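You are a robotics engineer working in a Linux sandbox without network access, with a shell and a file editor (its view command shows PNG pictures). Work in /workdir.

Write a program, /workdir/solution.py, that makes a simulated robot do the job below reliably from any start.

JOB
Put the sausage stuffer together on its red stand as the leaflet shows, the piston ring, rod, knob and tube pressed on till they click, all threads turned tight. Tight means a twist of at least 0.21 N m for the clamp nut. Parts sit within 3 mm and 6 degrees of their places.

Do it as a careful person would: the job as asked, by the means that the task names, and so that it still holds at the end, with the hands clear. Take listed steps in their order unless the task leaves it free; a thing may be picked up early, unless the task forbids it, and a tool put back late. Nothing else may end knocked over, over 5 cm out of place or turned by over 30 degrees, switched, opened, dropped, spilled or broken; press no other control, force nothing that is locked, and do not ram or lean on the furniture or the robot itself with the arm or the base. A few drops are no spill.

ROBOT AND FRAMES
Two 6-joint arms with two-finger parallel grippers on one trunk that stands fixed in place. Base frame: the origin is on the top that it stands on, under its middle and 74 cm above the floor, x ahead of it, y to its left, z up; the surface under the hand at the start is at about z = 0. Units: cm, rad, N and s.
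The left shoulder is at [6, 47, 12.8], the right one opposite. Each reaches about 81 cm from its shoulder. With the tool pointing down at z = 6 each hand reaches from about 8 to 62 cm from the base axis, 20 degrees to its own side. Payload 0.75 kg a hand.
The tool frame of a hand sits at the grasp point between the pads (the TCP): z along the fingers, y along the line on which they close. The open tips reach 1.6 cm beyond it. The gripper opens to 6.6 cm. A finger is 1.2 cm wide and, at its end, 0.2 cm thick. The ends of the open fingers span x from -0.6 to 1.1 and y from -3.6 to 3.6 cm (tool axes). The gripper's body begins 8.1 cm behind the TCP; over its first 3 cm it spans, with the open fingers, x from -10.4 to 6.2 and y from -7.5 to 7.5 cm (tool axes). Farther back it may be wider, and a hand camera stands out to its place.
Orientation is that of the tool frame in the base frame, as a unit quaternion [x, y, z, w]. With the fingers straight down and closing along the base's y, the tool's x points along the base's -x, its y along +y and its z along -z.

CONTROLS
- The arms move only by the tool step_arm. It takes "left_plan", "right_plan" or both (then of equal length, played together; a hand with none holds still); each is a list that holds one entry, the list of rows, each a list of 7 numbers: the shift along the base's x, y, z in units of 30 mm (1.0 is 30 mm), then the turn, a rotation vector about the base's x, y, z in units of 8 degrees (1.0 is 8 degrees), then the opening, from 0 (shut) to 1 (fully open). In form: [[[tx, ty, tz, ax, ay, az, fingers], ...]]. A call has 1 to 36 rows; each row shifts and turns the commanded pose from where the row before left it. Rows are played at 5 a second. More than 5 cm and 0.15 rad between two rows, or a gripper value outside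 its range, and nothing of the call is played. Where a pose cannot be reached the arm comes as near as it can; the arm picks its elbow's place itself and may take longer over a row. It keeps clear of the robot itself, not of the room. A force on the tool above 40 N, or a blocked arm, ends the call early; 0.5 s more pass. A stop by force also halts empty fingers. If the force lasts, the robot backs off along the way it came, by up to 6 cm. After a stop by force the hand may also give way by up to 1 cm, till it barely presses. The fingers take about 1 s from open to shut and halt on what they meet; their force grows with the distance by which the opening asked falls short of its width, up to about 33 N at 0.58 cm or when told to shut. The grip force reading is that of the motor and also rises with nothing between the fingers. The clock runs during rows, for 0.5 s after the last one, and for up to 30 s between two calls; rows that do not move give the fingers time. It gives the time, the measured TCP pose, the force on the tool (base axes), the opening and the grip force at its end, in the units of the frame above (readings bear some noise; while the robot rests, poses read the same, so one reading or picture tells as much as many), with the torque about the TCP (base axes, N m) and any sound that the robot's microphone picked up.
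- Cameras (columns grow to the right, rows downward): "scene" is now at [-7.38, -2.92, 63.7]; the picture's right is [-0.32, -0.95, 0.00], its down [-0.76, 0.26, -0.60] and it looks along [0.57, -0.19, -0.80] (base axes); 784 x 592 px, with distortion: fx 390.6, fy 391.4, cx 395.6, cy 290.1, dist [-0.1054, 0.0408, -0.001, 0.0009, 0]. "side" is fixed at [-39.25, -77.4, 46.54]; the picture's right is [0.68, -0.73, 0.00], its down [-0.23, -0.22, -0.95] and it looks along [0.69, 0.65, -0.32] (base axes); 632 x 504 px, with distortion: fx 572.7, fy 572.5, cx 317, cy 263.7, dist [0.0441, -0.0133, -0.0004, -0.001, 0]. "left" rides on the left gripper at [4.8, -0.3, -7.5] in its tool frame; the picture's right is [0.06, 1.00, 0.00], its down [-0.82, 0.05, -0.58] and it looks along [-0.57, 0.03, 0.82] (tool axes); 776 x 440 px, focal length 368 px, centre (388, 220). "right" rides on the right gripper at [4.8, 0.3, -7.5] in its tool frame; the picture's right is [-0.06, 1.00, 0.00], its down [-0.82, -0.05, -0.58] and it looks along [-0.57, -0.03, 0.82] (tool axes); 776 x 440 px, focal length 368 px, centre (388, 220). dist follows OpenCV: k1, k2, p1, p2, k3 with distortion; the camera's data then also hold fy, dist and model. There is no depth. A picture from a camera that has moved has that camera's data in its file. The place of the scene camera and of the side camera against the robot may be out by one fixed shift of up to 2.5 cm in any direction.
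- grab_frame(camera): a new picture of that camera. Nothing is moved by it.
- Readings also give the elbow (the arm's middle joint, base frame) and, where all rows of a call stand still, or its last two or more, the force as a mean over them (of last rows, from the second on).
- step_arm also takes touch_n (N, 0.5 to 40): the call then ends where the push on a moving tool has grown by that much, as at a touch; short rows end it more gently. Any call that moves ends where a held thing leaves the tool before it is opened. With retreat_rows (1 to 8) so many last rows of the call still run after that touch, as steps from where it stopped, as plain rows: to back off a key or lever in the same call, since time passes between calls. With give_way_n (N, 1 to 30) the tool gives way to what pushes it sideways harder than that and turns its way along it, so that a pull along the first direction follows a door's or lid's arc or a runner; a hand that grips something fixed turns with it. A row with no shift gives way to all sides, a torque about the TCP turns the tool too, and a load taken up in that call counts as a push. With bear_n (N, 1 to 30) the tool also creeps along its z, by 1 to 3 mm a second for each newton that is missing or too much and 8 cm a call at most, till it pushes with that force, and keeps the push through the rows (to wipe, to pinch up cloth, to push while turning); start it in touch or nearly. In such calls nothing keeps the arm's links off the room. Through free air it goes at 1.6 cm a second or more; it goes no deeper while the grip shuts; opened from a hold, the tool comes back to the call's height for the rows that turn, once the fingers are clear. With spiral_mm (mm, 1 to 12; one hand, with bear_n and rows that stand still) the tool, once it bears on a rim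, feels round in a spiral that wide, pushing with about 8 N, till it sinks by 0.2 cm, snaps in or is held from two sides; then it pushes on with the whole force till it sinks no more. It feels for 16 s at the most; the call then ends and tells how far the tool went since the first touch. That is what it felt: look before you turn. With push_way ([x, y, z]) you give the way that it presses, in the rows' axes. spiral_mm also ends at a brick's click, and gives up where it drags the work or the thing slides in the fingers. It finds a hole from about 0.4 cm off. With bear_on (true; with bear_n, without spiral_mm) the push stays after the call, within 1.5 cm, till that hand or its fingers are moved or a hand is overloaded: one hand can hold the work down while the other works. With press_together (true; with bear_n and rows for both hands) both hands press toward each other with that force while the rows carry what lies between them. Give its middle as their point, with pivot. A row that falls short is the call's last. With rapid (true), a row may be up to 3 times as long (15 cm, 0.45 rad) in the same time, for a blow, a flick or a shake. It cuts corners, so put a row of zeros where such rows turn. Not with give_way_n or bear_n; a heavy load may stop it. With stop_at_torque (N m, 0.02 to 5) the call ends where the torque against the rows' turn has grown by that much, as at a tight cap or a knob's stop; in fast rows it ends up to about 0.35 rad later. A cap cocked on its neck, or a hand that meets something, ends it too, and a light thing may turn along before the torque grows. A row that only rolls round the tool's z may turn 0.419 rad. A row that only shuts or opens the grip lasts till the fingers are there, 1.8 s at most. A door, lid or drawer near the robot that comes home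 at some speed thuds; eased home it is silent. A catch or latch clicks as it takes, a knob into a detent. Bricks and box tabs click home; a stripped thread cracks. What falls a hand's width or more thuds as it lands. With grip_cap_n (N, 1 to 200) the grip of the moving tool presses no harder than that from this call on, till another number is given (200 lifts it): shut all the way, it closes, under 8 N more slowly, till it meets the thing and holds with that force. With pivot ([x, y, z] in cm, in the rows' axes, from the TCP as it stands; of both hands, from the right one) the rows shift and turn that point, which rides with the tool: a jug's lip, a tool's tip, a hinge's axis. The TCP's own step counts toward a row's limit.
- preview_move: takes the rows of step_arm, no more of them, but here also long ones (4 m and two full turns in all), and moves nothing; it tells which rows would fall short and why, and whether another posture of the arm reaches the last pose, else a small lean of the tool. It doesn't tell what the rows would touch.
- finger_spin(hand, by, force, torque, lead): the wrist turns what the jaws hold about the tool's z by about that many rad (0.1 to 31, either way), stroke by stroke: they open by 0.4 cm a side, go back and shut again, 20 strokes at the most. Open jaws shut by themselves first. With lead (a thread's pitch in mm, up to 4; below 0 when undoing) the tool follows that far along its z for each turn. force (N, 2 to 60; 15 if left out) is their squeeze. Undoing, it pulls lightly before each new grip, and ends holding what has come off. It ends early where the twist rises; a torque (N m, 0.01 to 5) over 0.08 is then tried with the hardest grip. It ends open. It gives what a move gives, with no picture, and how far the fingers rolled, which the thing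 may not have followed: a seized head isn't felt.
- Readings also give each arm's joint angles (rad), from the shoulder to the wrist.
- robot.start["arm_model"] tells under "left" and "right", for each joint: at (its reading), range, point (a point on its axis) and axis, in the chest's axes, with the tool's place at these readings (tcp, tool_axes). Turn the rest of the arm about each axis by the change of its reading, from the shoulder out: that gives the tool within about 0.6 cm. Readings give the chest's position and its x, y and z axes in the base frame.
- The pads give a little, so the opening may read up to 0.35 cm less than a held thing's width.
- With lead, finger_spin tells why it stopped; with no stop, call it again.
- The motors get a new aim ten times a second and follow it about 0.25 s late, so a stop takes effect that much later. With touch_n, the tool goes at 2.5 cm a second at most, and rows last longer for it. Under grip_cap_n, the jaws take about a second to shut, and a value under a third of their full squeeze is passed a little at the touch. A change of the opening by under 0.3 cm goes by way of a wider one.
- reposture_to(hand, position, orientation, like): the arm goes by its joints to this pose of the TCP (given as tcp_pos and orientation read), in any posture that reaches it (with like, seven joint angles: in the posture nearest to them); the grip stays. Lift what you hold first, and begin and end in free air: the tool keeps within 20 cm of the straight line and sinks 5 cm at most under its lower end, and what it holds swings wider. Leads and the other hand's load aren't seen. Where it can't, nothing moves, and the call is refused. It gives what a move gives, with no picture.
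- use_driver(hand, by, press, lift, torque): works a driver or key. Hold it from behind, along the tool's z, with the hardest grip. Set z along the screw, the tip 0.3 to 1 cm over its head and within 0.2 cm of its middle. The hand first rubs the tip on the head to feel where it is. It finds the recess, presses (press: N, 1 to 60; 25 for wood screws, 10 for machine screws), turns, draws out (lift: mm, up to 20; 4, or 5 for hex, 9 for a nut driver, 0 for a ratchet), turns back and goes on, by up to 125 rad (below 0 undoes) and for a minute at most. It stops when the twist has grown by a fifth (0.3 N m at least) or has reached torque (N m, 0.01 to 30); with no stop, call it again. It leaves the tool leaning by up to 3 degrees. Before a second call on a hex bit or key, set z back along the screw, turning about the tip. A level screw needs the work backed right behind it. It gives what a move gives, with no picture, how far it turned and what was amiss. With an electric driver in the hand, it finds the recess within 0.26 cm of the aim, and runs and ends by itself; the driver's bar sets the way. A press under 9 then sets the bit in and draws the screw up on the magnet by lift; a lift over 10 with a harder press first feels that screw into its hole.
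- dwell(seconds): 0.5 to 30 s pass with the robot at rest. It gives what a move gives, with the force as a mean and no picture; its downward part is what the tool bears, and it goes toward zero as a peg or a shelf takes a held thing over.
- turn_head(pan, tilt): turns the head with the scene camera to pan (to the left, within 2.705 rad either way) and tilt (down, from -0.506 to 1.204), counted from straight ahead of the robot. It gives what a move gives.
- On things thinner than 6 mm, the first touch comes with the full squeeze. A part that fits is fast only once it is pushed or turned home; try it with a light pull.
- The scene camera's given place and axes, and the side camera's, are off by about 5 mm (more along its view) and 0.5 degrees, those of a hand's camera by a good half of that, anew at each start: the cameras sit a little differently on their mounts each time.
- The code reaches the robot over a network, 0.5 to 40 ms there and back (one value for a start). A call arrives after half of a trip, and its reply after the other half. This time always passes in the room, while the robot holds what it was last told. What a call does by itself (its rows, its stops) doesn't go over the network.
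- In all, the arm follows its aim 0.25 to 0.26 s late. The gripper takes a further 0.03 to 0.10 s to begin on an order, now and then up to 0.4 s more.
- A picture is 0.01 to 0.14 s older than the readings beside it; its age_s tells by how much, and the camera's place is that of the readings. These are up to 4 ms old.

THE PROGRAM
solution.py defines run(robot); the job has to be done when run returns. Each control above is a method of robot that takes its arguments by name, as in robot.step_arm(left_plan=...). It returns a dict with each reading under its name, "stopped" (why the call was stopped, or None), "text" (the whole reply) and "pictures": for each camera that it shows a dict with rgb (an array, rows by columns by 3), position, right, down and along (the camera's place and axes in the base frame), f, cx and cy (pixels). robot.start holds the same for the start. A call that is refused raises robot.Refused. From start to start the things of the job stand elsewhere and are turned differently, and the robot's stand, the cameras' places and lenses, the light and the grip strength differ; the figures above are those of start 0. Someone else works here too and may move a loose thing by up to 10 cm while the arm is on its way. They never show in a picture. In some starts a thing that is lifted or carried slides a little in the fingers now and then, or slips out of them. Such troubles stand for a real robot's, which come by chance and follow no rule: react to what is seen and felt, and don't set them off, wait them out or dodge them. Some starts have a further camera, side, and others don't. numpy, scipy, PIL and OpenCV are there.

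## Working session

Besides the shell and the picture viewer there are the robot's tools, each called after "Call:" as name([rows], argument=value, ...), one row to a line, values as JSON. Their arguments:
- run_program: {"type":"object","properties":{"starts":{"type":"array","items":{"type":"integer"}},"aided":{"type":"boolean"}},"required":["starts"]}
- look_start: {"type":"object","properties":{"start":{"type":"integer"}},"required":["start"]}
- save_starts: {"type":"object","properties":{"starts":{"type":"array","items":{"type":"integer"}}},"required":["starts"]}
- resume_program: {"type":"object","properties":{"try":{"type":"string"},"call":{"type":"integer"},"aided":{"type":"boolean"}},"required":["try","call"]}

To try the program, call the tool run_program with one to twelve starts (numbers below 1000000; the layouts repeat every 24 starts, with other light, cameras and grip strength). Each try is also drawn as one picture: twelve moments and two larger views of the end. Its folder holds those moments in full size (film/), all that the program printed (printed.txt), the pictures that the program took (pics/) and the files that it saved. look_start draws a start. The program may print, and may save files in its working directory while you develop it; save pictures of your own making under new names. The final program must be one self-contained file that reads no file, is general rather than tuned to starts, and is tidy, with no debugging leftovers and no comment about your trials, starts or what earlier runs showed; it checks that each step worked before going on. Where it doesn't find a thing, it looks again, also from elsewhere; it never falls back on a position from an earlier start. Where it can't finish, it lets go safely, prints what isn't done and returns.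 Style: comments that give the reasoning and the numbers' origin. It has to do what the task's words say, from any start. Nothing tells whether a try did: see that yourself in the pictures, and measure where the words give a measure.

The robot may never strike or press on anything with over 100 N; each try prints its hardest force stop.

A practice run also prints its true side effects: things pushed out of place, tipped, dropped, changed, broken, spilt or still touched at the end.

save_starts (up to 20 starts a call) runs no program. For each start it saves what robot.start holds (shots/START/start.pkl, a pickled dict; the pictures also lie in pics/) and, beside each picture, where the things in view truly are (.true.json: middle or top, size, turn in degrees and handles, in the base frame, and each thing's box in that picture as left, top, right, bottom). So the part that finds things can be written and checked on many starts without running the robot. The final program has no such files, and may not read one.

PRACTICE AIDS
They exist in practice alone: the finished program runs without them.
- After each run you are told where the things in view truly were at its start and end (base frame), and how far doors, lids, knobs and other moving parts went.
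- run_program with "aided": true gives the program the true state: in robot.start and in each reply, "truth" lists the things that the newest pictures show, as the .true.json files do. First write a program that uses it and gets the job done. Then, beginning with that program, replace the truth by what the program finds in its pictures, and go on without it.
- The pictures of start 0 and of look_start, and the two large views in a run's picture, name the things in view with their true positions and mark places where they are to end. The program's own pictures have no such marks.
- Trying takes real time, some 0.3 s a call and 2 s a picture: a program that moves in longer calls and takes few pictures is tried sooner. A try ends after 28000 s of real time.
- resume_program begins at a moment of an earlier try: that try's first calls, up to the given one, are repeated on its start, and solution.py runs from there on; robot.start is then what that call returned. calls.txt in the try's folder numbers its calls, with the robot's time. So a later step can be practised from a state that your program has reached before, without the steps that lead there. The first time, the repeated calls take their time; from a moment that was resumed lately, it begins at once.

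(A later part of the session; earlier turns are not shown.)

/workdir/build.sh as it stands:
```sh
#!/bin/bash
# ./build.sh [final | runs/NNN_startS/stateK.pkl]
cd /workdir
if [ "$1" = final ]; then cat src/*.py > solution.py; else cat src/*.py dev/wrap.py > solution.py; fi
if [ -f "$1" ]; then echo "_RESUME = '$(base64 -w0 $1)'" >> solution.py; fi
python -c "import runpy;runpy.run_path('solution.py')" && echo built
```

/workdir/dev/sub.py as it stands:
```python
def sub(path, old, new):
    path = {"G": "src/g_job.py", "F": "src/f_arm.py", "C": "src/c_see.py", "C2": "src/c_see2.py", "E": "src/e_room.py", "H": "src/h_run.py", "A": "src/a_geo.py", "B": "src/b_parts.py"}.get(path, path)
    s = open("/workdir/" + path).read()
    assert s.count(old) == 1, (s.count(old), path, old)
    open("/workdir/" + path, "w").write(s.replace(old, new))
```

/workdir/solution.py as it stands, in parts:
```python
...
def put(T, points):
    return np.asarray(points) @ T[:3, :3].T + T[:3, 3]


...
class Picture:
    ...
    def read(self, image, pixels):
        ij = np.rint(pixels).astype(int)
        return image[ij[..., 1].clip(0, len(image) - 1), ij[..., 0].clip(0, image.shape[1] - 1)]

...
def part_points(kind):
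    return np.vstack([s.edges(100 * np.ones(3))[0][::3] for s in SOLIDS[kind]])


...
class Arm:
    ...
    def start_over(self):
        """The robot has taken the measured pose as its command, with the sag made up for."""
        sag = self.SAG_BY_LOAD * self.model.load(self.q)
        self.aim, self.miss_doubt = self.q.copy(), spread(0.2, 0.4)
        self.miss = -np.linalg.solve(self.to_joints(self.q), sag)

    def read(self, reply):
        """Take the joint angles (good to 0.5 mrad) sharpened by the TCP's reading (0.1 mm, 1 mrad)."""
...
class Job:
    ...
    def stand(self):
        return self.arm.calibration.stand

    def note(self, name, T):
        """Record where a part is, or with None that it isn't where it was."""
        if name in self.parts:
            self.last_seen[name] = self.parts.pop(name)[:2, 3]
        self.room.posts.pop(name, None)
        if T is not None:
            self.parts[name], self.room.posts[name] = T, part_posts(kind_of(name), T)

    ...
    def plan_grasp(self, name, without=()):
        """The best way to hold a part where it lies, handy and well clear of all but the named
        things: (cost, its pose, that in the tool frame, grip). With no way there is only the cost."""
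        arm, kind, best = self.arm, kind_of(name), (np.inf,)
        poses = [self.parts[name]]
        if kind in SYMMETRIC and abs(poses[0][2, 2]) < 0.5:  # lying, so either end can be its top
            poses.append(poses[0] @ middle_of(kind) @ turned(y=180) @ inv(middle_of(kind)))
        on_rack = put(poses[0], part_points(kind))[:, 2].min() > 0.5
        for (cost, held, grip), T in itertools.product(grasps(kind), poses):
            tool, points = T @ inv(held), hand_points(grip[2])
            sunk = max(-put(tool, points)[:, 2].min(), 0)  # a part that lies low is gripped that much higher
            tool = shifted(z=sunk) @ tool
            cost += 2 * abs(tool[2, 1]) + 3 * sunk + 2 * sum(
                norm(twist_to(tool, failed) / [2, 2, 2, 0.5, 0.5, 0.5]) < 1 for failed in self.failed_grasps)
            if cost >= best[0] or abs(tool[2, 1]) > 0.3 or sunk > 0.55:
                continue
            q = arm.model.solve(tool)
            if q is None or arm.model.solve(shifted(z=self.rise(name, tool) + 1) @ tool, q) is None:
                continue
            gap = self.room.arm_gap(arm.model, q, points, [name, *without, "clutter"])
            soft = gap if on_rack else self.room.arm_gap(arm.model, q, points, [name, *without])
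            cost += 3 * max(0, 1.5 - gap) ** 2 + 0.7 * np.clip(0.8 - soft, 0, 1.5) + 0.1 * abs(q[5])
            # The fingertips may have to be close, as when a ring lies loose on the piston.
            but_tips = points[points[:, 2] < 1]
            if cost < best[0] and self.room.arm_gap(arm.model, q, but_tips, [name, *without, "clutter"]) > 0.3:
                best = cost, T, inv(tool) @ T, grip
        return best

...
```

```bash
cd /workdir && python - <<'E'
exec(open('/workdir/dev/sub.py').read())
sub("G", """        on_rack = put(poses[0], part_points(kind))[:, 2].min() > 0.5
""", """        on_rack = put(poses[0], part_points(kind))[:, 2].min() > 0.5
        # The jaws close about level, except on a yoke that hangs askew on the push rod (by up to 40 degrees).
        slope = 0.7 if kind == "yoke" else 0.3
""")
sub("G", "abs(tool[2, 1]) > 0.3 or sunk", "abs(tool[2, 1]) > slope or sunk")
E
cat > dev/exp_perch.py <<'E'


# ======== experiment: resume after a forced drop of the yoke (not part of the final program)
_LAST = 9
_new0 = Job.__init__
def _new1(self, robot):
    _new0(self, robot)
    self.note("yoke", None); self.last_seen["yoke"] = self.stand[:2, 3]; self.disturbed.add("yoke")
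    self.arm.start_over(); self.arm.opening = 6.2
Job.__init__ = _new1
E
./build.sh runs/051_start1/state7.pkl && cat dev/exp_perch.py >> solution.py; sed -n 170,178p runs/051_start1/calls.txt | cut -c1-120
```

```text
built
170 273.6 s step_arm
171 274.9 s step_arm
172 276.2 s step_arm
173 277.5 s step_arm
174 278.9 s step_arm
175 281.6 s step_arm
176 284.2 s step_arm
177 284.2 s grab_frame
178 287.7 s step_arm
```

Call:
resume_program(try="051_start1", call=175, aided=true)

```text
start 1: the program ran to its end; ended at 380 s after 70 calls; force stops 0; side effects: none; picture: runs/053_start1/film.png
truly, at the start (base frame, cm): base seal middle [25.3, -38.9, 2.0], turned 80.0 degrees; stuffer barrel middle [26.0, 7.0, 6.3], turned 93.0 degrees; piston middle [37.9, -1.6, 1.7], turned 129.0 degrees; yoke bar middle [16.8, -29.6, 0.6], turned -175.0 degrees; guide bush middle [21.3, -3.0, 1.0], turned 137.0 degrees; piston ring middle [34.4, -40.5, 2.1], turned 80.0 degrees; push rod middle [41.8, -41.7, 8.3], turned 80.0 degrees; clamp nut middle [42.5, -13.4, 0.8], turned -70.0 degrees; clamp nut middle [19.1, -21.3, 0.8], turned 147.0 degrees; palm knob middle [9.1, -10.3, 1.7], turned 99.0 degrees; stuffing tube middle [40.4, -28.2, 1.2], turned -58.0 degrees; walnut base middle [27.4, 46.7, 5.7], turned -90.0 degrees; candle cup middle [40.4, 39.2, 1.6], turned 90.0 degrees; leaflet middle [57.3, 46.7, 13.3], turned -90.0 degrees; parts rest middle [33.0, -40.2, 1.9], turned -10.0 degrees; candle middle [31.9, 72.0, 4.4], turned 90.0 degrees
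truly, at the end (base frame, cm): base seal middle [31.0, -15.7, 4.9], turned 174.0 degrees; stuffer barrel middle [30.9, -15.7, 11.4], turned 84.0 degrees; piston middle [30.8, -15.8, 6.8], turned 119.0 degrees; yoke bar middle [30.8, -15.8, 18.2], turned -90.0 degrees; guide bush middle [30.9, -15.9, 18.7], turned 116.0 degrees; piston ring middle [30.8, -15.8, 6.4], turned 105.0 degrees; push rod middle [30.8, -15.8, 14.4], turned 119.0 degrees; clamp nut middle [42.5, -13.4, 0.8], turned -70.0 degrees; clamp nut middle [19.1, -21.3, 0.8], turned 147.0 degrees; palm knob middle [9.1, -10.3, 1.7], turned 99.0 degrees; stuffing tube middle [40.4, -28.2, 1.2], turned -58.0 degrees; leaflet middle [57.1, -15.6, 13.3], turned -90.0 degrees; walnut base middle [27.4, 46.7, 5.7], turned -90.0 degrees; candle cup middle [40.4, 39.2, 1.6], turned 90.0 degrees; parts rest middle [32.9, -40.2, 1.9], turned -10.0 degrees; leaflet middle [57.3, 46.7, 13.3], turned -90.0 degrees
Traceback (most recent call last):
SystemError: stopped on purpose
```

```bash
cd /workdir && sed -n '/^> pick/,/^> bring/p' runs/053_start1/trace.txt | head -24 | cut -c1-220; grep -v '^ \|^>\|^<' runs/053_start1/trace.txt | cut -c1-160 | head; ./build.sh runs/052_start17/state7.pkl && cat dev/exp_perch.py >> solution.py
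```

```text
> pick ['yoke', 2.5] cpu11
  #164 t307.3 step r19  p[30.01, -15.92, 29.69] F[4.8, 12.2, 6.4] Mz-0.18 q6 -0.328 w5.59 g0.0 
  #165 t308.0 step r1  p[30.0, -15.89, 29.44] F[0.0, 3.1, 5.7] Mz-0.15 q6 -0.333 w5.59 g0.1 
  #166 t309.3 step r4  p[30.06, -15.94, 29.72] F[2.8, 11.7, 6.7] Mz-0.17 q6 -0.333 w5.59 g0.1 
  #167 t310.6 step r4  p[30.19, -15.91, 29.47] F[4.0, 12.3, 6.7] Mz-0.16 q6 -0.333 w5.59 g0.1 
    settled [-0.05 -0.22 -0.17]
  #168 t311.7 step r3  p[30.18, -16.02, 26.52] F[5.8, 11.5, 5.2] Mz-0.13 q6 -0.269 w5.59 g0.0 
  #169 pic truth [('yoke', [-0.6, 0.08, 21.0], 38, -90.0)]
    fit confirm yoke share 0.98 moved mm[-0.33 -0.61  0.31] deg[-0.26 -0.17  0.01] at[-0.24  0.04 20.52] axis[-33.46   0.11]
  #170 t312.8 step r2  p[30.18, -15.94, 24.41] F[0.9, 1.7, 6.1] Mz-0.17 q6 -0.229 w5.59 g0.1 
    settled [-0.12 -0.05 -1.27]
  #171 t314.1 step r4  p[30.21, -15.9, 22.17] F[1.4, 1.3, 6.0] Mz-0.2 q6 -0.187 w5.59 g0.1 
  #172 t315.1 step r2  p[30.2, -15.92, 22.17] F[1.9, -1.1, -0.1] Mz0.04 q6 -0.183 w3.95 g33.0 
  #173 t316.2 step r3  p[30.22, -15.85, 24.49] F[0.4, -0.5, -8.1] Mz0.15 q6 -0.234 w3.95 g33.2 
> bring [6.2, 4.6] cpu11
> pick ['bush', 2.5] cpu13
  #202 t351.8 step r15  p[21.88, -3.38, 6.39] F[0.9, 2.6, 4.7] Mz0.0 q6 -0.056 w4.64 g0.1 
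  #203 pic truth [('bush', [-9.6, 12.78, 1.0], 0, 137.0)]
    fit confirm bush share 0.93 moved mm[-0.6   0.06 -0.8 ] deg[ 0.05 -0.07 -0.01] at[-9.7  12.77 -0.09] axis[-0.07 -0.06]
  #204 t352.9 step r2  p[21.76, -3.31, 4.24] F[1.5, 2.4, 4.4] Mz0.0 q6 -0.065 w4.64 g0.0 
    settled [-0.72  0.19  0.72]
  #205 t354.0 step r3  p[21.83, -3.31, 3.0] F[1.8, 2.1, 4.6] Mz-0.03 q6 -0.061 w4.64 g0.0 
  #206 t354.9 step r2  p[21.81, -3.3, 2.97] F[1.9, 3.6, -0.1] Mz0.03 q6 -0.061 w2.89 g32.8 
  #207 t356.0 step r3  p[21.87, -3.21, 5.67] F[-0.3, -1.7, -7.6] Mz0.02 q6 -0.061 w2.89 g33.0 
= step 8 ('mount', 'yoke') done at call 201 cpu13
= step 9 ('mount', 'bush') done at call 227 cpu16
Traceback (most recent call last):
SystemError: stopped on purpose

built
```

Call:
resume_program(try="052_start17", call=174, aided=true)

```text
start 17: the program ran to its end; ended at 360 s after 55 calls; force stops 0; side effects: none; picture: runs/054_start17/film.png
truly, at the start (base frame, cm): base seal middle [23.4, -40.6, 2.0], turned 74.0 degrees; stuffer barrel middle [20.6, 3.2, 6.3], turned 48.0 degrees; piston middle [9.4, -14.9, 1.7], turned 39.0 degrees; yoke bar middle [10.3, -25.6, 0.6], turned -155.0 degrees; guide bush middle [41.5, 0.6, 1.0], turned 75.0 degrees; piston ring middle [32.3, -43.2, 2.1], turned 74.0 degrees; push rod middle [39.5, -45.3, 8.3], turned 74.0 degrees; clamp nut middle [29.9, -4.5, 0.8], turned 65.0 degrees; clamp nut middle [43.7, -11.9, 0.8], turned 100.0 degrees; palm knob middle [19.9, -14.5, 1.7], turned 64.0 degrees; stuffing tube middle [40.3, -25.6, 1.2], turned -35.0 degrees; leaflet middle [57.3, 46.7, 13.3], turned -90.0 degrees; candle cup middle [40.4, 39.2, 1.6], turned 90.0 degrees; parts rest middle [30.9, -42.8, 1.9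], turned -16.0 degrees; walnut base middle [27.4, 46.7, 5.7], turned -90.0 degrees; candle middle [38.9, 72.0, 4.4], turned 90.0 degrees
truly, at the end (base frame, cm): base seal middle [30.9, -15.7, 4.9], turned 115.0 degrees; stuffer barrel middle [30.9, -15.8, 11.4], turned 37.0 degrees; piston middle [31.0, -15.9, 6.8], turned 3.0 degrees; yoke bar middle [31.0, -15.8, 18.2], turned -90.0 degrees; guide bush middle [31.0, -15.8, 18.7], turned -113.0 degrees; piston ring middle [31.0, -15.9, 6.4], turned 98.0 degrees; push rod middle [31.0, -15.9, 14.4], turned 125.0 degrees; clamp nut middle [29.9, -4.5, 0.8], turned 65.0 degrees; clamp nut middle [43.7, -11.9, 0.8], turned 100.0 degrees; palm knob middle [19.9, -14.5, 1.7], turned 64.0 degrees; stuffing tube middle [40.3, -25.6, 1.2], turned -35.0 degrees; leaflet middle [57.3, 46.7, 13.3], turned -90.0 degrees; leaflet middle [57.3, -15.8, 13.3], turned -90.0 degrees; candle cup middle [40.4, 39.2, 1.6], turned 90.0 degrees; walnut base middle [27.4, 46.7, 5.7], turned -90.0 degrees; candle middle [38.9, 72.0, 4.4], turned 90.0 degrees
Traceback (most recent call last):
SystemError: stopped on purpose
```

```bash
cd /workdir && cp final_048.py solution.py && ls runs | tail -4 && grep -v '^ \|^>\|^<' runs/054_start17/trace.txt | cut -c1-160 | head; diff src/g_job.py src_052/g_job.py; sed -n '/^> pick/,/^> bring/p' runs/054_start17/trace.txt | head -16 | cut -c1-200
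```

```text
052_start19
052_start3
053_start1
054_start17
= step 8 ('mount', 'yoke') done at call 181 cpu16
= step 9 ('mount', 'bush') done at call 204 cpu22
Traceback (most recent call last):
SystemError: stopped on purpose

252,253d251
<         # The jaws close about level, except on a yoke that hangs askew on the push rod (by up to 40 degrees).
<         slope = 0.7 if kind == "yoke" else 0.3
260c258
<             if cost >= best[0] or abs(tool[2, 1]) > slope or sunk > 0.55:
---
>             if cost >= best[0] or abs(tool[2, 1]) > 0.3 or sunk > 0.55:
> pick ['yoke', 2.5] cpu13
  #156 t298.5 step r19  p[30.49, -15.77, 30.21] F[4.5, 10.9, 5.8] Mz-0.23 q6 -0.356 w5.6 g0.2 
  #157 t299.2 step r1  p[30.44, -15.79, 30.04] F[4.8, 12.2, 6.1] Mz-0.17 q6 -0.346 w5.6 g0.2 
    settled [-0.04  0.03  0.79]
  #158 t300.6 step r4  p[30.4, -15.8, 27.13] F[2.5, 11.2, 4.2] Mz-0.16 q6 -0.284 w5.6 g0.1 
  #159 pic truth [('yoke', [-0.4, -0.12, 21.0], 37, -89.0)]
    fit confirm yoke share 1.00 moved mm[ 0.42 -0.13 -0.14] deg[0.07 0.72 0.14] at[-0.01 -0.1  20.51] axis[-34.37  -0.84]
  #160 t301.7 step r2  p[30.52, -15.87, 24.86] F[-0.2, 1.3, 4.9] Mz-0.17 q6 -0.255 w5.6 g0.1 
  #161 t303.1 step r4  p[30.47, -15.75, 24.93] F[-0.7, 0.9, 4.0] Mz-0.13 q6 -0.255 w5.6 g0.0 
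    settled [-0.85 -0.43 -0.77]
  #162 t304.4 step r4  p[30.53, -15.75, 22.5] F[-2.2, 1.6, 5.0] Mz-0.2 q6 -0.201 w5.6 g0.0 
  #163 t305.9 step r2  p[30.61, -15.79, 22.49] F[0.9, -1.0, 0.2] Mz0.14 q6 -0.204 w3.95 g27.0 
  #164 t307.0 step r3  p[30.53, -15.82, 24.89] F[0.3, 1.0, -7.6] Mz0.14 q6 -0.258 w3.95 g26.8 
> bring [6.2, 4.6] cpu14
> pick ['bush', 2.5] cpu18
  #182 t332.4 step r19  p[41.08, 0.42, 6.67] F[2.4, 2.2, 3.4] Mz-0.09 q6 -1.96 w4.65 g0.0 
```

```bash
cd /workdir && ./build.sh final && cp solution.py final_055.py && cp -r src src_055 && wc -l solution.py && awk 'length>120{print FILENAME": "FNR": "length}' solution.py; grep -n -i "trial\|start [0-9]\|earlier run\|debug\|TODO\|truth\|open(" solution.py | cut -c1-160; python -m pyflakes solution.py 2>&1 | head; cat src/a_geo.py src/c_see.py src/d_kin.py src/d_kin2.py
```

```text
built
1950 solution.py
1119:        todo, rest = {k for k, q in enumerate(nodes) if free(q)}, length(nodes, downs[0])
1120:        queue = [(toll[k] + rest[k], toll[k], [k]) for k in sorted(todo) if 0 <= k - len(downs) < len(ups)]
1123:        for _ in range(4000 if min(todo, default=np.inf) < len(downs) else 0):
1128:            if way[-1] not in todo or not all(map(free, np.linspace(a, b, int(length(a, b) / 1.5) + 2))):
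1133:            todo.remove(way[-1])
1135:            for k in todo:
python3.13: No module named pyflakes
"""Put the sausage stuffer together with the right arm, in the leaflet's order.

The arm's readings are degrees off and its joints stick, while the fits are half a
millimetre wide. So the program first calibrates the arm on pictures of the fixed stand,
and then, for each part: finds it, picks it up, measures how it lies in the fingers,
steers the part (not the hand) to its place, and checks that it sits there.

Units are cm, rad, N and s. A pose is a 4 x 4 matrix; a twist is a shift and a rotation
vector, both along the base axes, about the origin of the pose that it is applied to.
"""
import heapq
import itertools

import cv2
import numpy as np

# ---------------------------------------------------------------- poses

EYE = np.eye(4)
UP = np.array([0.0, 0.0, 1.0])
inv = np.linalg.inv
norm = np.linalg.norm


def rot(vector):
    return cv2.Rodrigues(np.array(vector, float))[0]


def rotvec(R):
    """Rotation vector of R; written out because OpenCV's rounds tiny turns to zero."""
    v = np.array([R[2, 1] - R[1, 2], R[0, 2] - R[2, 0], R[1, 0] - R[0, 1]]) / 2
    sine, cosine = norm(v), (np.trace(R) - 1) / 2
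    if cosine < -0.9:
        return cv2.Rodrigues(np.array(R))[0].ravel()
    return v * np.arctan2(sine, cosine) / max(sine, 1e-12)


def pose(p=(0, 0, 0), R=EYE[:3, :3]):
    T = np.eye(4)
    T[:3, :3], T[:3, 3] = R, p
    return T


def turned(x=0.0, y=0.0, z=0.0):
    """A pure rotation, by a rotation vector in degrees."""
    return pose(R=rot(np.radians([x, y, z])))


def shifted(x=0.0, y=0.0, z=0.0):
    return pose((x, y, z))


def put(T, points):
    return np.asarray(points) @ T[:3, :3].T + T[:3, 3]


def nudge(T, twist):
    return pose(T[:3, 3] + twist[:3], rot(twist[3:]) @ T[:3, :3])


def twist_to(goal, T):
    return np.r_[goal[:3, 3] - T[:3, 3], rotvec(goal[:3, :3] @ T[:3, :3].T)]


def carry(origin, point):
    """Matrix that restates a twist about `origin` as a twist about `point`."""
    A = np.eye(6)
    A[:3, 3:] = np.cross(EYE[:3, :3], point - origin).T
    return A


def in_axes(T):
    """Matrix that restates a twist along T's own axes along the base axes."""
    return np.kron(np.eye(2), T[:3, :3])


def unit(v):
    return v / np.maximum(norm(v, axis=-1, keepdims=True), 1e-12)


def grid(*axes):
    return np.stack(np.meshgrid(*axes, indexing="ij"), -1).reshape(-1, len(axes))


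def span(reach, step):
    """Values from -reach to reach, zero among them."""
    n = int(round(reach / step))
    return np.arange(-n, n + 1) * step


# ---------------------------------------------------------------- solids

EDGE_STEP = 0.25  # between samples on an edge: 9 px at the fingers, 3 px from high above


class Lathe:
    """A solid of revolution about z, from its (radius, z) outline.

    `blind` lists the outline's corners that show no usable edge in a picture.
    """

    def __init__(self, outline, T=EYE, blind=()):
        self.outline, self.T, self.blind = np.array(outline, float), T, blind

    def edges(self, eye):
        """Points and directions of the circles, and of the silhouette seen from `eye`."""
        eye = put(inv(self.T), eye)
        points, ways = [], []
        for i, (r, z) in enumerate(self.outline):
            if r > 0 and i not in self.blind:
                a = np.linspace(0, 2 * np.pi, int(2 * np.pi * r / EDGE_STEP) + 8, endpoint=False)
                points.append(np.c_[r * np.cos(a), r * np.sin(a), z + 0 * a])
                ways.append(np.c_[-np.sin(a), np.cos(a), 0 * a])
        for (r0, z0), (r1, z1) in zip(self.outline, self.outline[1:]):
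            if z1 - z0 < 0.05:
                continue
            slope = (r1 - r0) / (z1 - z0)
            cosine = (r0 + slope * (eye[2] - z0)) / np.hypot(*eye[:2])
            n = int((z1 - z0) / EDGE_STEP) + 1
            t = (np.arange(n) + 0.5) / n
            for side in (-1, 1) if abs(cosine) < 1 else ():
                a = np.arctan2(eye[1], eye[0]) + side * np.arccos(cosine)
                r = r0 + (r1 - r0) * t
                points.append(np.c_[r * np.cos(a), r * np.sin(a), z0 + (z1 - z0) * t])
                ways.append(np.tile([slope * np.cos(a), slope * np.sin(a), 1], (n, 1)))
        return put(self.T, np.vstack(points)), np.vstack(ways) @ self.T[:3, :3].T

    def hit(self, eye, rays):
        """Distance along each ray to the surface, infinite where it misses."""
        o, d = put(inv(self.T), eye), rays @ self.T[:3, :3]
        best = np.full(len(d), np.inf)
        with np.errstate(all="ignore"):
            for (r0, z0), (r1, z1) in zip(self.outline, self.outline[1:]):
                if z0 == z1:
                    t = (z0 - o[2]) / d[:, 2]
                    r = np.hypot(o[0] + t * d[:, 0], o[1] + t * d[:, 1])
                    best = np.where((t > 0) & (t < best) & ((r - r0) * (r - r1) <= 0), t, best)
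                    continue
                slope = (r1 - r0) / (z1 - z0)
                u, v = r0 + slope * (o[2] - z0), slope * d[:, 2]
                a = d[:, 0] ** 2 + d[:, 1] ** 2 - v * v
                b = d[:, :2] @ o[:2] - u * v
                root = np.sqrt(b * b - a * (o[:2] @ o[:2] - u * u))
                for t in (-b - root) / a, (-b + root) / a:
                    z = o[2] + t * d[:, 2]
                    best = np.where((t > 0) & (t < best) & ((z - z0) * (z - z1) <= 0), t, best)
        return best


class Slab:
    """A flat box with rounded corners, from z = 0 up."""

    def __init__(self, half_x, half_y, corner, height):
        a = (np.arange(4)[:, None] + np.linspace(0, 1, 4)).ravel() * np.pi / 2
        signs = np.repeat([[1, 1], [-1, 1], [-1, -1], [1, -1]], 4, axis=0)
        self.rim = signs * [half_x - corner, half_y - corner] + corner * np.c_[np.cos(a), np.sin(a)]
        self.sides = np.roll(self.rim, -1, axis=0) - self.rim
        self.height = height
        out = unit(self.sides[:, ::-1] * [1, -1])
        self.normals = np.vstack([np.c_[out, np.zeros(len(out))], UP, -UP])
        self.offsets = np.r_[(out * self.rim).sum(1), height, 0]

    def edges(self, eye):
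        points, ways = [], []
        for (start, side), z in itertools.product(zip(self.rim, self.sides), (0, self.height)):
            n = int(norm(side) / EDGE_STEP) + 1
            points.append(np.c_[start + side * (np.arange(n)[:, None] + 0.5) / n, np.full(n, z)])
            ways.append(np.tile(np.r_[side, 0], (n, 1)))
        return np.vstack(points), np.vstack(ways)

    def hit(self, eye, rays):
        slant = rays @ self.normals.T
        with np.errstate(all="ignore"):
            t = (self.offsets - self.normals @ eye) / slant
        enter = np.where(slant < 0, t, -np.inf).max(1)
        leave = np.where(slant > 0, t, np.inf).min(1)
        return np.where((enter < leave) & (enter > 0), enter, np.inf)


class Wires:
    """Bare straight edges that hide nothing."""

    def __init__(self, ends, count):
        ends = np.array(ends, float)
        ways = ends[:, 1] - ends[:, 0]
        t = np.linspace(0.1, 0.9, count)[:, None]
        self.points = (ends[:, None, 0] + t * ways[:, None]).reshape(-1, 3)
        self.ways = np.repeat(ways, count, axis=0)

    def edges(self, eye):
        return self.points, self.ways

    def hit(self, eye, rays):
        return np.full(len(rays), np.inf)


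# ---------------------------------------------------------------- pictures

class Picture:
    """One picture, the pose of its camera, and the maps that the searches read."""

    def __init__(self, data, camera=None, mount=None, opening=None):
        self.rgb = data["rgb"]
        given = np.array([data["right"], data["down"], data["along"]]).T
        self.camera = pose(data["position"], given) if camera is None else camera
        self.focal = np.array([data["f"], data.get("fy", data["f"])])
        self.centre = np.array([data["cx"], data["cy"]]) - 0.5
        self.dist = data.get("dist")
        # The square root evens out the grain between dark and bright places.
        self.fine = cv2.GaussianBlur(16 * np.sqrt(self.rgb.astype(np.float32) + 4), (0, 0), 0.7)
        logs = np.log(cv2.GaussianBlur(self.rgb.astype(np.float32), (0, 0), 1.0) + 6)
        self.hue = logs @ np.float32([[0, 1, 0], [1, -1, -1], [0, 0, 1]])  # see COLOURS
        self.table = np.zeros(3)
        self.open = np.zeros(self.rgb.shape[:2], np.uint8)
        self.open[4:-4, 4:-4] = 1
        if mount is not None:
            self.mask_fingers(mount, opening)

    def mask_fingers(self, mount, opening):
        """Close the wedge behind each finger's outline, and the finger's base below it."""
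        fingers = np.zeros_like(self.open)
        for side in (-1, 1):
            tip, heel, inner, outer = finger_corners(opening, side)
            base = np.array([3.0, side * (opening / 2 + 1.0), -5.2])
            wedge = [tip, heel, inner, base, outer + 0.8 * (outer - tip)]
            wedge, base = [self.pixels(put(inv(mount), p)) for p in (wedge, [base, base + [0, side, 0]])]
            far = [wedge[k] + 900 * unit(wedge[k] - wedge[k0]) for k, k0 in ((2, 1), (4, 0))]
            for corners in [wedge[0], wedge[1], *far], [base[0], base[0] + 30 * (base[1] - base[0]), far[0]]:
                cv2.fillConvexPoly(fingers, cv2.convexHull(np.int32(np.round(corners))), 1)
        self.open[cv2.dilate(fingers, np.ones((9, 9), np.uint8)) > 0] = 0

    def pixels(self, seen):
        """Pixels of points given in the camera's own frame; far outside for those behind it."""
        xy = np.clip(seen[..., :2] / np.maximum(seen[..., 2:], 0.1), -50, 50)
        if self.dist is not None:
            k1, k2, p1, p2, k3 = self.dist
            x, y = xy[..., 0], xy[..., 1]
            rr = np.minimum(x * x + y * y, 2.5)
            skew = np.stack([2 * p1 * x * y + p2 * (rr + 2 * x * x),
                             2 * p2 * x * y + p1 * (rr + 2 * y * y)], -1)
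            xy = xy * (1 + rr * (k1 + rr * (k2 + rr * k3)))[..., None] + skew
        return np.where(seen[..., 2:] > 0.1, xy * self.focal + self.centre, -1e3)

    def project(self, points):
        return self.pixels(put(inv(self.camera), points))

    def read(self, image, pixels):
        ij = np.rint(pixels).astype(int)
        return image[ij[..., 1].clip(0, len(image) - 1), ij[..., 0].clip(0, image.shape[1] - 1)]

    def shows(self, points, bodies):
        """Which points are in view: not behind a finger or one of the (solids, pose) bodies."""
        eye = self.camera[:3, 3]
        seen = self.read(self.open, self.project(points)) > 0
        rays, reach = unit(points - eye), norm(points - eye, axis=1)
        for solids, T in bodies:
            for solid in solids:
                i = np.flatnonzero(seen)
                seen[i] = solid.hit(put(inv(T), eye), rays[i] @ T[:3, :3]) > reach[i] - 0.06
        return seen

    def outline(self, solids, T, others=()):
        """The body's visible edge samples: points, and their normals in the picture."""
        eye = put(inv(T), self.camera[:3, 3])
        points, ways = (np.vstack(v) for v in zip(*(s.edges(eye) for s in solids)))
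        points, ways = put(T, points), unit(ways) @ T[:3, :3].T
        seen = self.shows(points, [(solids, T), *others])
        points, ways = points[seen], ways[seen]
        along = unit(self.project(points + 0.01 * ways) - self.project(points))
        return points, along[:, ::-1] * [-1, 1]

    def nearest_edges(self, pixels, normals, reach):
        """Along each normal: sub-pixel offset and strength of the best edge within reach."""
        steps = np.arange(-reach - 1, reach + 1.01, 0.5)
        profile = 0
        for aside in (-1, 0, 1):
            line = (pixels + aside * normals[:, ::-1] * [-1, 1])[:, None] + steps[:, None] * normals[:, None]
            profile += cv2.remap(self.fine, line.astype(np.float32), None, cv2.INTER_LINEAR,
                                 borderMode=cv2.BORDER_REPLICATE) / 3
        strength, steps = contrast(profile[:, 2:] - profile[:, :-2]), steps[2:-2]
        before, here, after = strength[:, :-2], strength[:, 1:-1], strength[:, 2:]
        merit = here * (here >= before) * (here > after) * np.exp(-(steps / reach) ** 2)
        best = np.arange(len(pixels)), merit.argmax(1)
        bend = np.minimum(before[best] - 2 * here[best] + after[best], -1e-6)
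        offset = steps[best[1]] + np.clip(0.25 * (before[best] - after[best]) / bend, -0.5, 0.5)
        return offset, here[best] * (merit[best] > 0)

    def support(self, solids, T, others, twists):
        """For each of these twists of the body, how well its outline lies on blurred edges."""
        points, normals = self.outline(solids, T, others)
        pixels = self.project(points + twists[:, None, :3] + np.cross(twists[:, None, 3:], points - T[:3, 3]))
        blurred = cv2.GaussianBlur(self.fine, (0, 0), 1.5)
        change = sum(self.read(slope, pixels) * normals[:, [k]]
                     for k, slope in enumerate(np.gradient(blurred, axis=(1, 0))))
        return (np.minimum(contrast(change), 2.5) * self.read(self.open, pixels)).sum(1)

    def evidence(self, solids, T, others, reach):
        """What the edges say about a twist of the body: information matrix, pull, and the
        share of its visible outline that lies on an edge of the picture."""
        points, normals = self.outline(solids, T, others)
        if len(points) < 8:
            return np.zeros((6, 6)), np.zeros(6), 0.0
        pixels = self.project(points)
        offset, strength = self.nearest_edges(pixels, normals, reach)
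        slide = np.stack([((self.project(points + 0.01 * e) - pixels) * normals).sum(1) / 0.01
                          for e in EYE[:3, :3]], 1)
        J = np.c_[slide, np.cross(points - T[:3, 3], slide)]
        # A clear edge is good to 0.7 px; faint ones (grain is about 2) and far ones count less.
        weight = np.clip((strength - 2) / 8, 0, 1) / (1 + (offset / (0.3 * reach)) ** 2) / 0.7 ** 2
        share = np.mean((strength > 3.5) & (np.abs(offset) < 1.2))
        return J.T @ (J * weight[:, None]), J.T @ (weight * offset), share


def contrast(change):
    """Size of a change of colour; hue counts double, as shadows and gloss leave it alone."""
    grey = change.mean(-1)
    return np.sqrt(grey ** 2 + 4 * ((change - grey[..., None]) ** 2).sum(-1))


def spread(shift, turn_degrees, axes=EYE):
    """Covariance of a twist from its standard deviations along the given axes."""
    sigma = np.r_[np.broadcast_to(shift, 3), np.radians(np.broadcast_to(turn_degrees, 3))]
    return in_axes(axes) @ np.diag(sigma ** 2) @ in_axes(axes).T


def fit(pictures, solids, guess, doubt, others=(), reaches=(8, 6, 4, 3, 2.5, 2), start=None):
    """Pull a body onto the edges in the pictures, held to `guess` by the covariance `doubt`.

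    Returns its pose, the best share of outline that any picture confirms, and the covariance.
    """
    T, prior = guess if start is None else start, inv(doubt)
    for reach in reaches:
        information, pull, shares = zip(*(p.evidence(solids, T, others, reach) for p in pictures))
        covariance = inv(sum(information) + prior)
        T = nudge(T, covariance @ (sum(pull) + prior @ twist_to(guess, T)))
    return T, max(shares), covariance


def seek(picture, solids, guess, doubt, others):
    """Fit a body that may lie too far from the guess for the nearest edges to be its own:
    start from the best of many poses within the doubt. Returns its pose and share."""
    twists = np.random.default_rng(0).normal(size=(1500, 6)) @ np.linalg.cholesky(doubt).T
    best = twists[np.argsort(-picture.support(solids, guess, others, twists))[:4]]
    starts = [guess] + [nudge(guess, twist) for twist in best]
    fits = [fit([picture], solids, guess, doubt, others, (6, 5, 4, 3, 2, 2), start) for start in starts]
    return max(fits, key=lambda f: f[1])[:2]


# ---------------------------------------------------------------- the arm's model

JOINTS = [0, 1, 3, 4, 5, 6]  # the reading at index 2 belongs to no joint


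class Kinematics:
    """The right arm as its model gives it, and as it truly is: each joint is off by a
    constant and sags with the weight that it carries."""

    def __init__(self, model, chest):
        self.rest = np.array(model["at"])[JOINTS]
        self.points = np.array(model["point"])[JOINTS] + chest
        self.axes = unit(np.array(model["axis"])[JOINTS])
        self.limits = np.array(model["range"])[JOINTS]
        u, _, v = np.linalg.svd(np.array(model["tool_axes"]).T)
        self.tool = pose(np.array(model["tcp"]) + chest, u @ v)
        self.offset, self.sag = np.zeros(6), np.zeros(6)

    def forward(self, q):
        """Tool pose, and each joint's axis and a point on it."""
        R, t, axes, points = EYE[:3, :3], np.zeros(3), [], []
        for axis, point, angle in zip(self.axes, self.points, q - self.rest):
            axes.append(R @ axis)
            points.append(R @ point + t)
            R = R @ rot(axis * angle)
            t = points[-1] - R @ point
        return pose(t, R) @ self.tool, np.array(axes), np.array(points)

    def jacobian(self, q):
        T, axes, points = self.forward(q)
        return T, np.c_[np.cross(axes, T[:3, 3] - points), axes].T

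    def load(self, q):
        """Gravity's torque on each joint, in units of the hand's weight at 30 cm. The hand's
        mass lies about 12 cm behind the TCP; forearm and upper arm weigh about as much."""
        T, axes, points = self.forward(q)
        masses = [(1, 0.3 * points[1] + 0.7 * points[2]), (2, points[3]), (5, put(T, [0, 0, -12]))]
        return sum(-np.cross(axes, middle - points)[:, 2] * (np.arange(6) <= last)
                   for last, middle in masses) / 30

    def bent(self, q):
        return q + self.offset + self.sag * self.load(q)

    def true(self, q):
        return self.forward(self.bent(q))[0]

    def allows(self, q):
        """Keep off the joints' ends, and off the stretched elbow and wrist, where the arm is soft."""
        inside = (q > self.limits[:, 0] + 0.06) & (q < self.limits[:, 1] - 0.06)
        return inside.all() and q[2] > 0.4 and q[4] > 0.15

    def solve(self, goal, q=None):
        """The readings at which the tool truly has this pose, or None: those near q, or
        else those with the elbow up and the wrist within half a turn of its middle."""
        fresh = q is None
        if fresh:
            way = goal[:2, 3] - 20 * goal[:2, 2] - self.points[0, :2]  # to the wrist
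            waist = np.arctan2(way[1], way[0])
            q = np.array([waist, 0, 1.5, 0, 1.4, waist - np.arctan2(-goal[0, 1], goal[1, 1])])
        for _ in range(20):
            if fresh:
                q[5] = (q[5] + np.pi) % (2 * np.pi) - np.pi
            T, J = self.jacobian(self.bent(q))
            error = twist_to(goal, T)
            if np.abs(error).max() < 2e-4:
                return q if self.allows(q) else None
            step = np.linalg.lstsq(J, error, rcond=1e-5)[0]
            q = q + step * min(1, 0.5 / np.abs(step).max())
        return None


class Calibration:
    """Fits an arm's joint offsets and sag, its camera's mount and the stand's place to all
    pictures of the stand at once. What a picture says is kept as a sighting:
    (readings, stand in the camera's frame, information and pull along the stand's axes)."""

    # Expected sizes: offsets of some degrees, sag of one, and the mount as the fingers show it.
    SIGMA = np.r_[[0.06] * 6, [0.02] * 6, [0.03] * 3, [0.003] * 3]

    def __init__(self, kinematics, mount, stand, stand_doubt):
        self.kinematics, self.sightings = kinematics, []
        self.first_mount = self.mount = mount
        self.first_stand = self.stand = stand
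        self.sigma = np.r_[self.SIGMA, stand_doubt]
        self.x = np.zeros(21)
        kinematics.offset, kinematics.sag = np.zeros((2, 6))

    def camera(self, q):
        return self.kinematics.true(q) @ self.mount

    def play(self, q, point, joint_doubt=0.0006):
        """Covariance of the twist, about `point`, by which a picture may differ from the model.
        The default is the encoders' step of 1.5 mrad and the readings' rounding."""
        T, J = self.kinematics.jacobian(self.kinematics.bent(q))
        J = carry(T[:3, 3], point) @ J * joint_doubt
        return J @ J.T + spread(0.015, 0.04)

    def sight(self, picture, q, others=(), reach=2):
        """Fit the stand in one picture, near to where the model expects it."""
        picture.camera = self.camera(q)
        doubt = self.play(q, self.stand[:3, 3], 0.001 * reach)
        T = fit([picture], SOLIDS["stand"], self.stand, doubt, others, (max(reach, 4), reach))[0]
        information, pull, share = picture.evidence(SOLIDS["stand"], T, others, reach)
        A = in_axes(T)
        return (q, inv(picture.camera) @ T, A.T @ information @ A, A.T @ pull), share

    def solve(self):
        model = self.kinematics
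        for _ in range(2):
            normal, right = np.diag(self.sigma ** -2), -self.x / self.sigma ** 2
            at, A = self.stand[:3, 3], in_axes(self.stand)
            for q, seen, information, pull in self.sightings:
                T, J = model.jacobian(model.bent(q))
                camera = T @ self.mount
                J = carry(T[:3, 3], at) @ J
                G = -np.c_[J, J * model.load(q), carry(camera[:3, 3], at) @ in_axes(T), -np.eye(6)[:, [0, 1, 5]]]
                information = A @ information @ A.T
                pull = A @ pull + information @ twist_to(camera @ seen, self.stand)
                soften = G.T @ inv(np.eye(6) + information @ self.play(q, at))
                normal, right = normal + soften @ information @ G, right + soften @ pull
            self.x += np.linalg.solve(normal, right)
            model.offset, model.sag = self.x[:6], self.x[6:12]
            self.mount = nudge(self.first_mount, self.x[12:18])
            self.stand = nudge(self.first_stand, np.r_[self.x[18:20], 0, 0, 0, self.x[20]])

    def begin(self, pictures, readings):
        """From where the red lies down to sub-pixel edges. Returns the share of outline found.
        The yoke is red too, so the two rough sightings that stray most are left out."""
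        for _ in range(2):
            sightings, places = [], []
            for picture, q in zip(pictures, readings):
                picture.camera = self.camera(q)
                T = spot_stand(picture, self.stand)
                information = in_axes(T).T @ inv(spread([0.4, 0.4, 3], 10, picture.camera)) @ in_axes(T)
                sightings.append((q, inv(picture.camera) @ T, information, np.zeros(6)))
                places.append(T[:3, 3])
            self.sightings = [sightings[k] for k in norm(places - np.median(places, 0), axis=1).argsort()[:-2]]
            self.solve()
        for reach in 12, 12, 8, 8, 6, 6, 4, 4, 3, 2, 2:
            self.sightings, shares = map(list, zip(*(self.sight(p, q, (), reach)
                                                     for p, q in zip(pictures, readings))))
            self.solve()
        for picture, q in zip(pictures, readings):
            picture.camera = self.camera(q)
        return np.mean(shares)


def measure_mount(frames, nominal, opening):
    """The camera's true place against the fingers. They are dark and stay put while the
    background changes, so a bright percentile of all frames shows just their outline."""
    outline = dict(frames[0], rgb=np.percentile([f["rgb"] for f in frames], 75, axis=0))
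    edges, doubt = finger_edges(opening), spread(0.3, 0.2)
    T = fit([Picture(outline, nominal)], edges, EYE, doubt, (), (36, 30, 20, 12, 8, 4))[0]
    T = fit([Picture(f, nominal) for f in frames], edges, EYE, doubt, (), (4, 3, 2), T)[0]
    return inv(T) @ nominal
```

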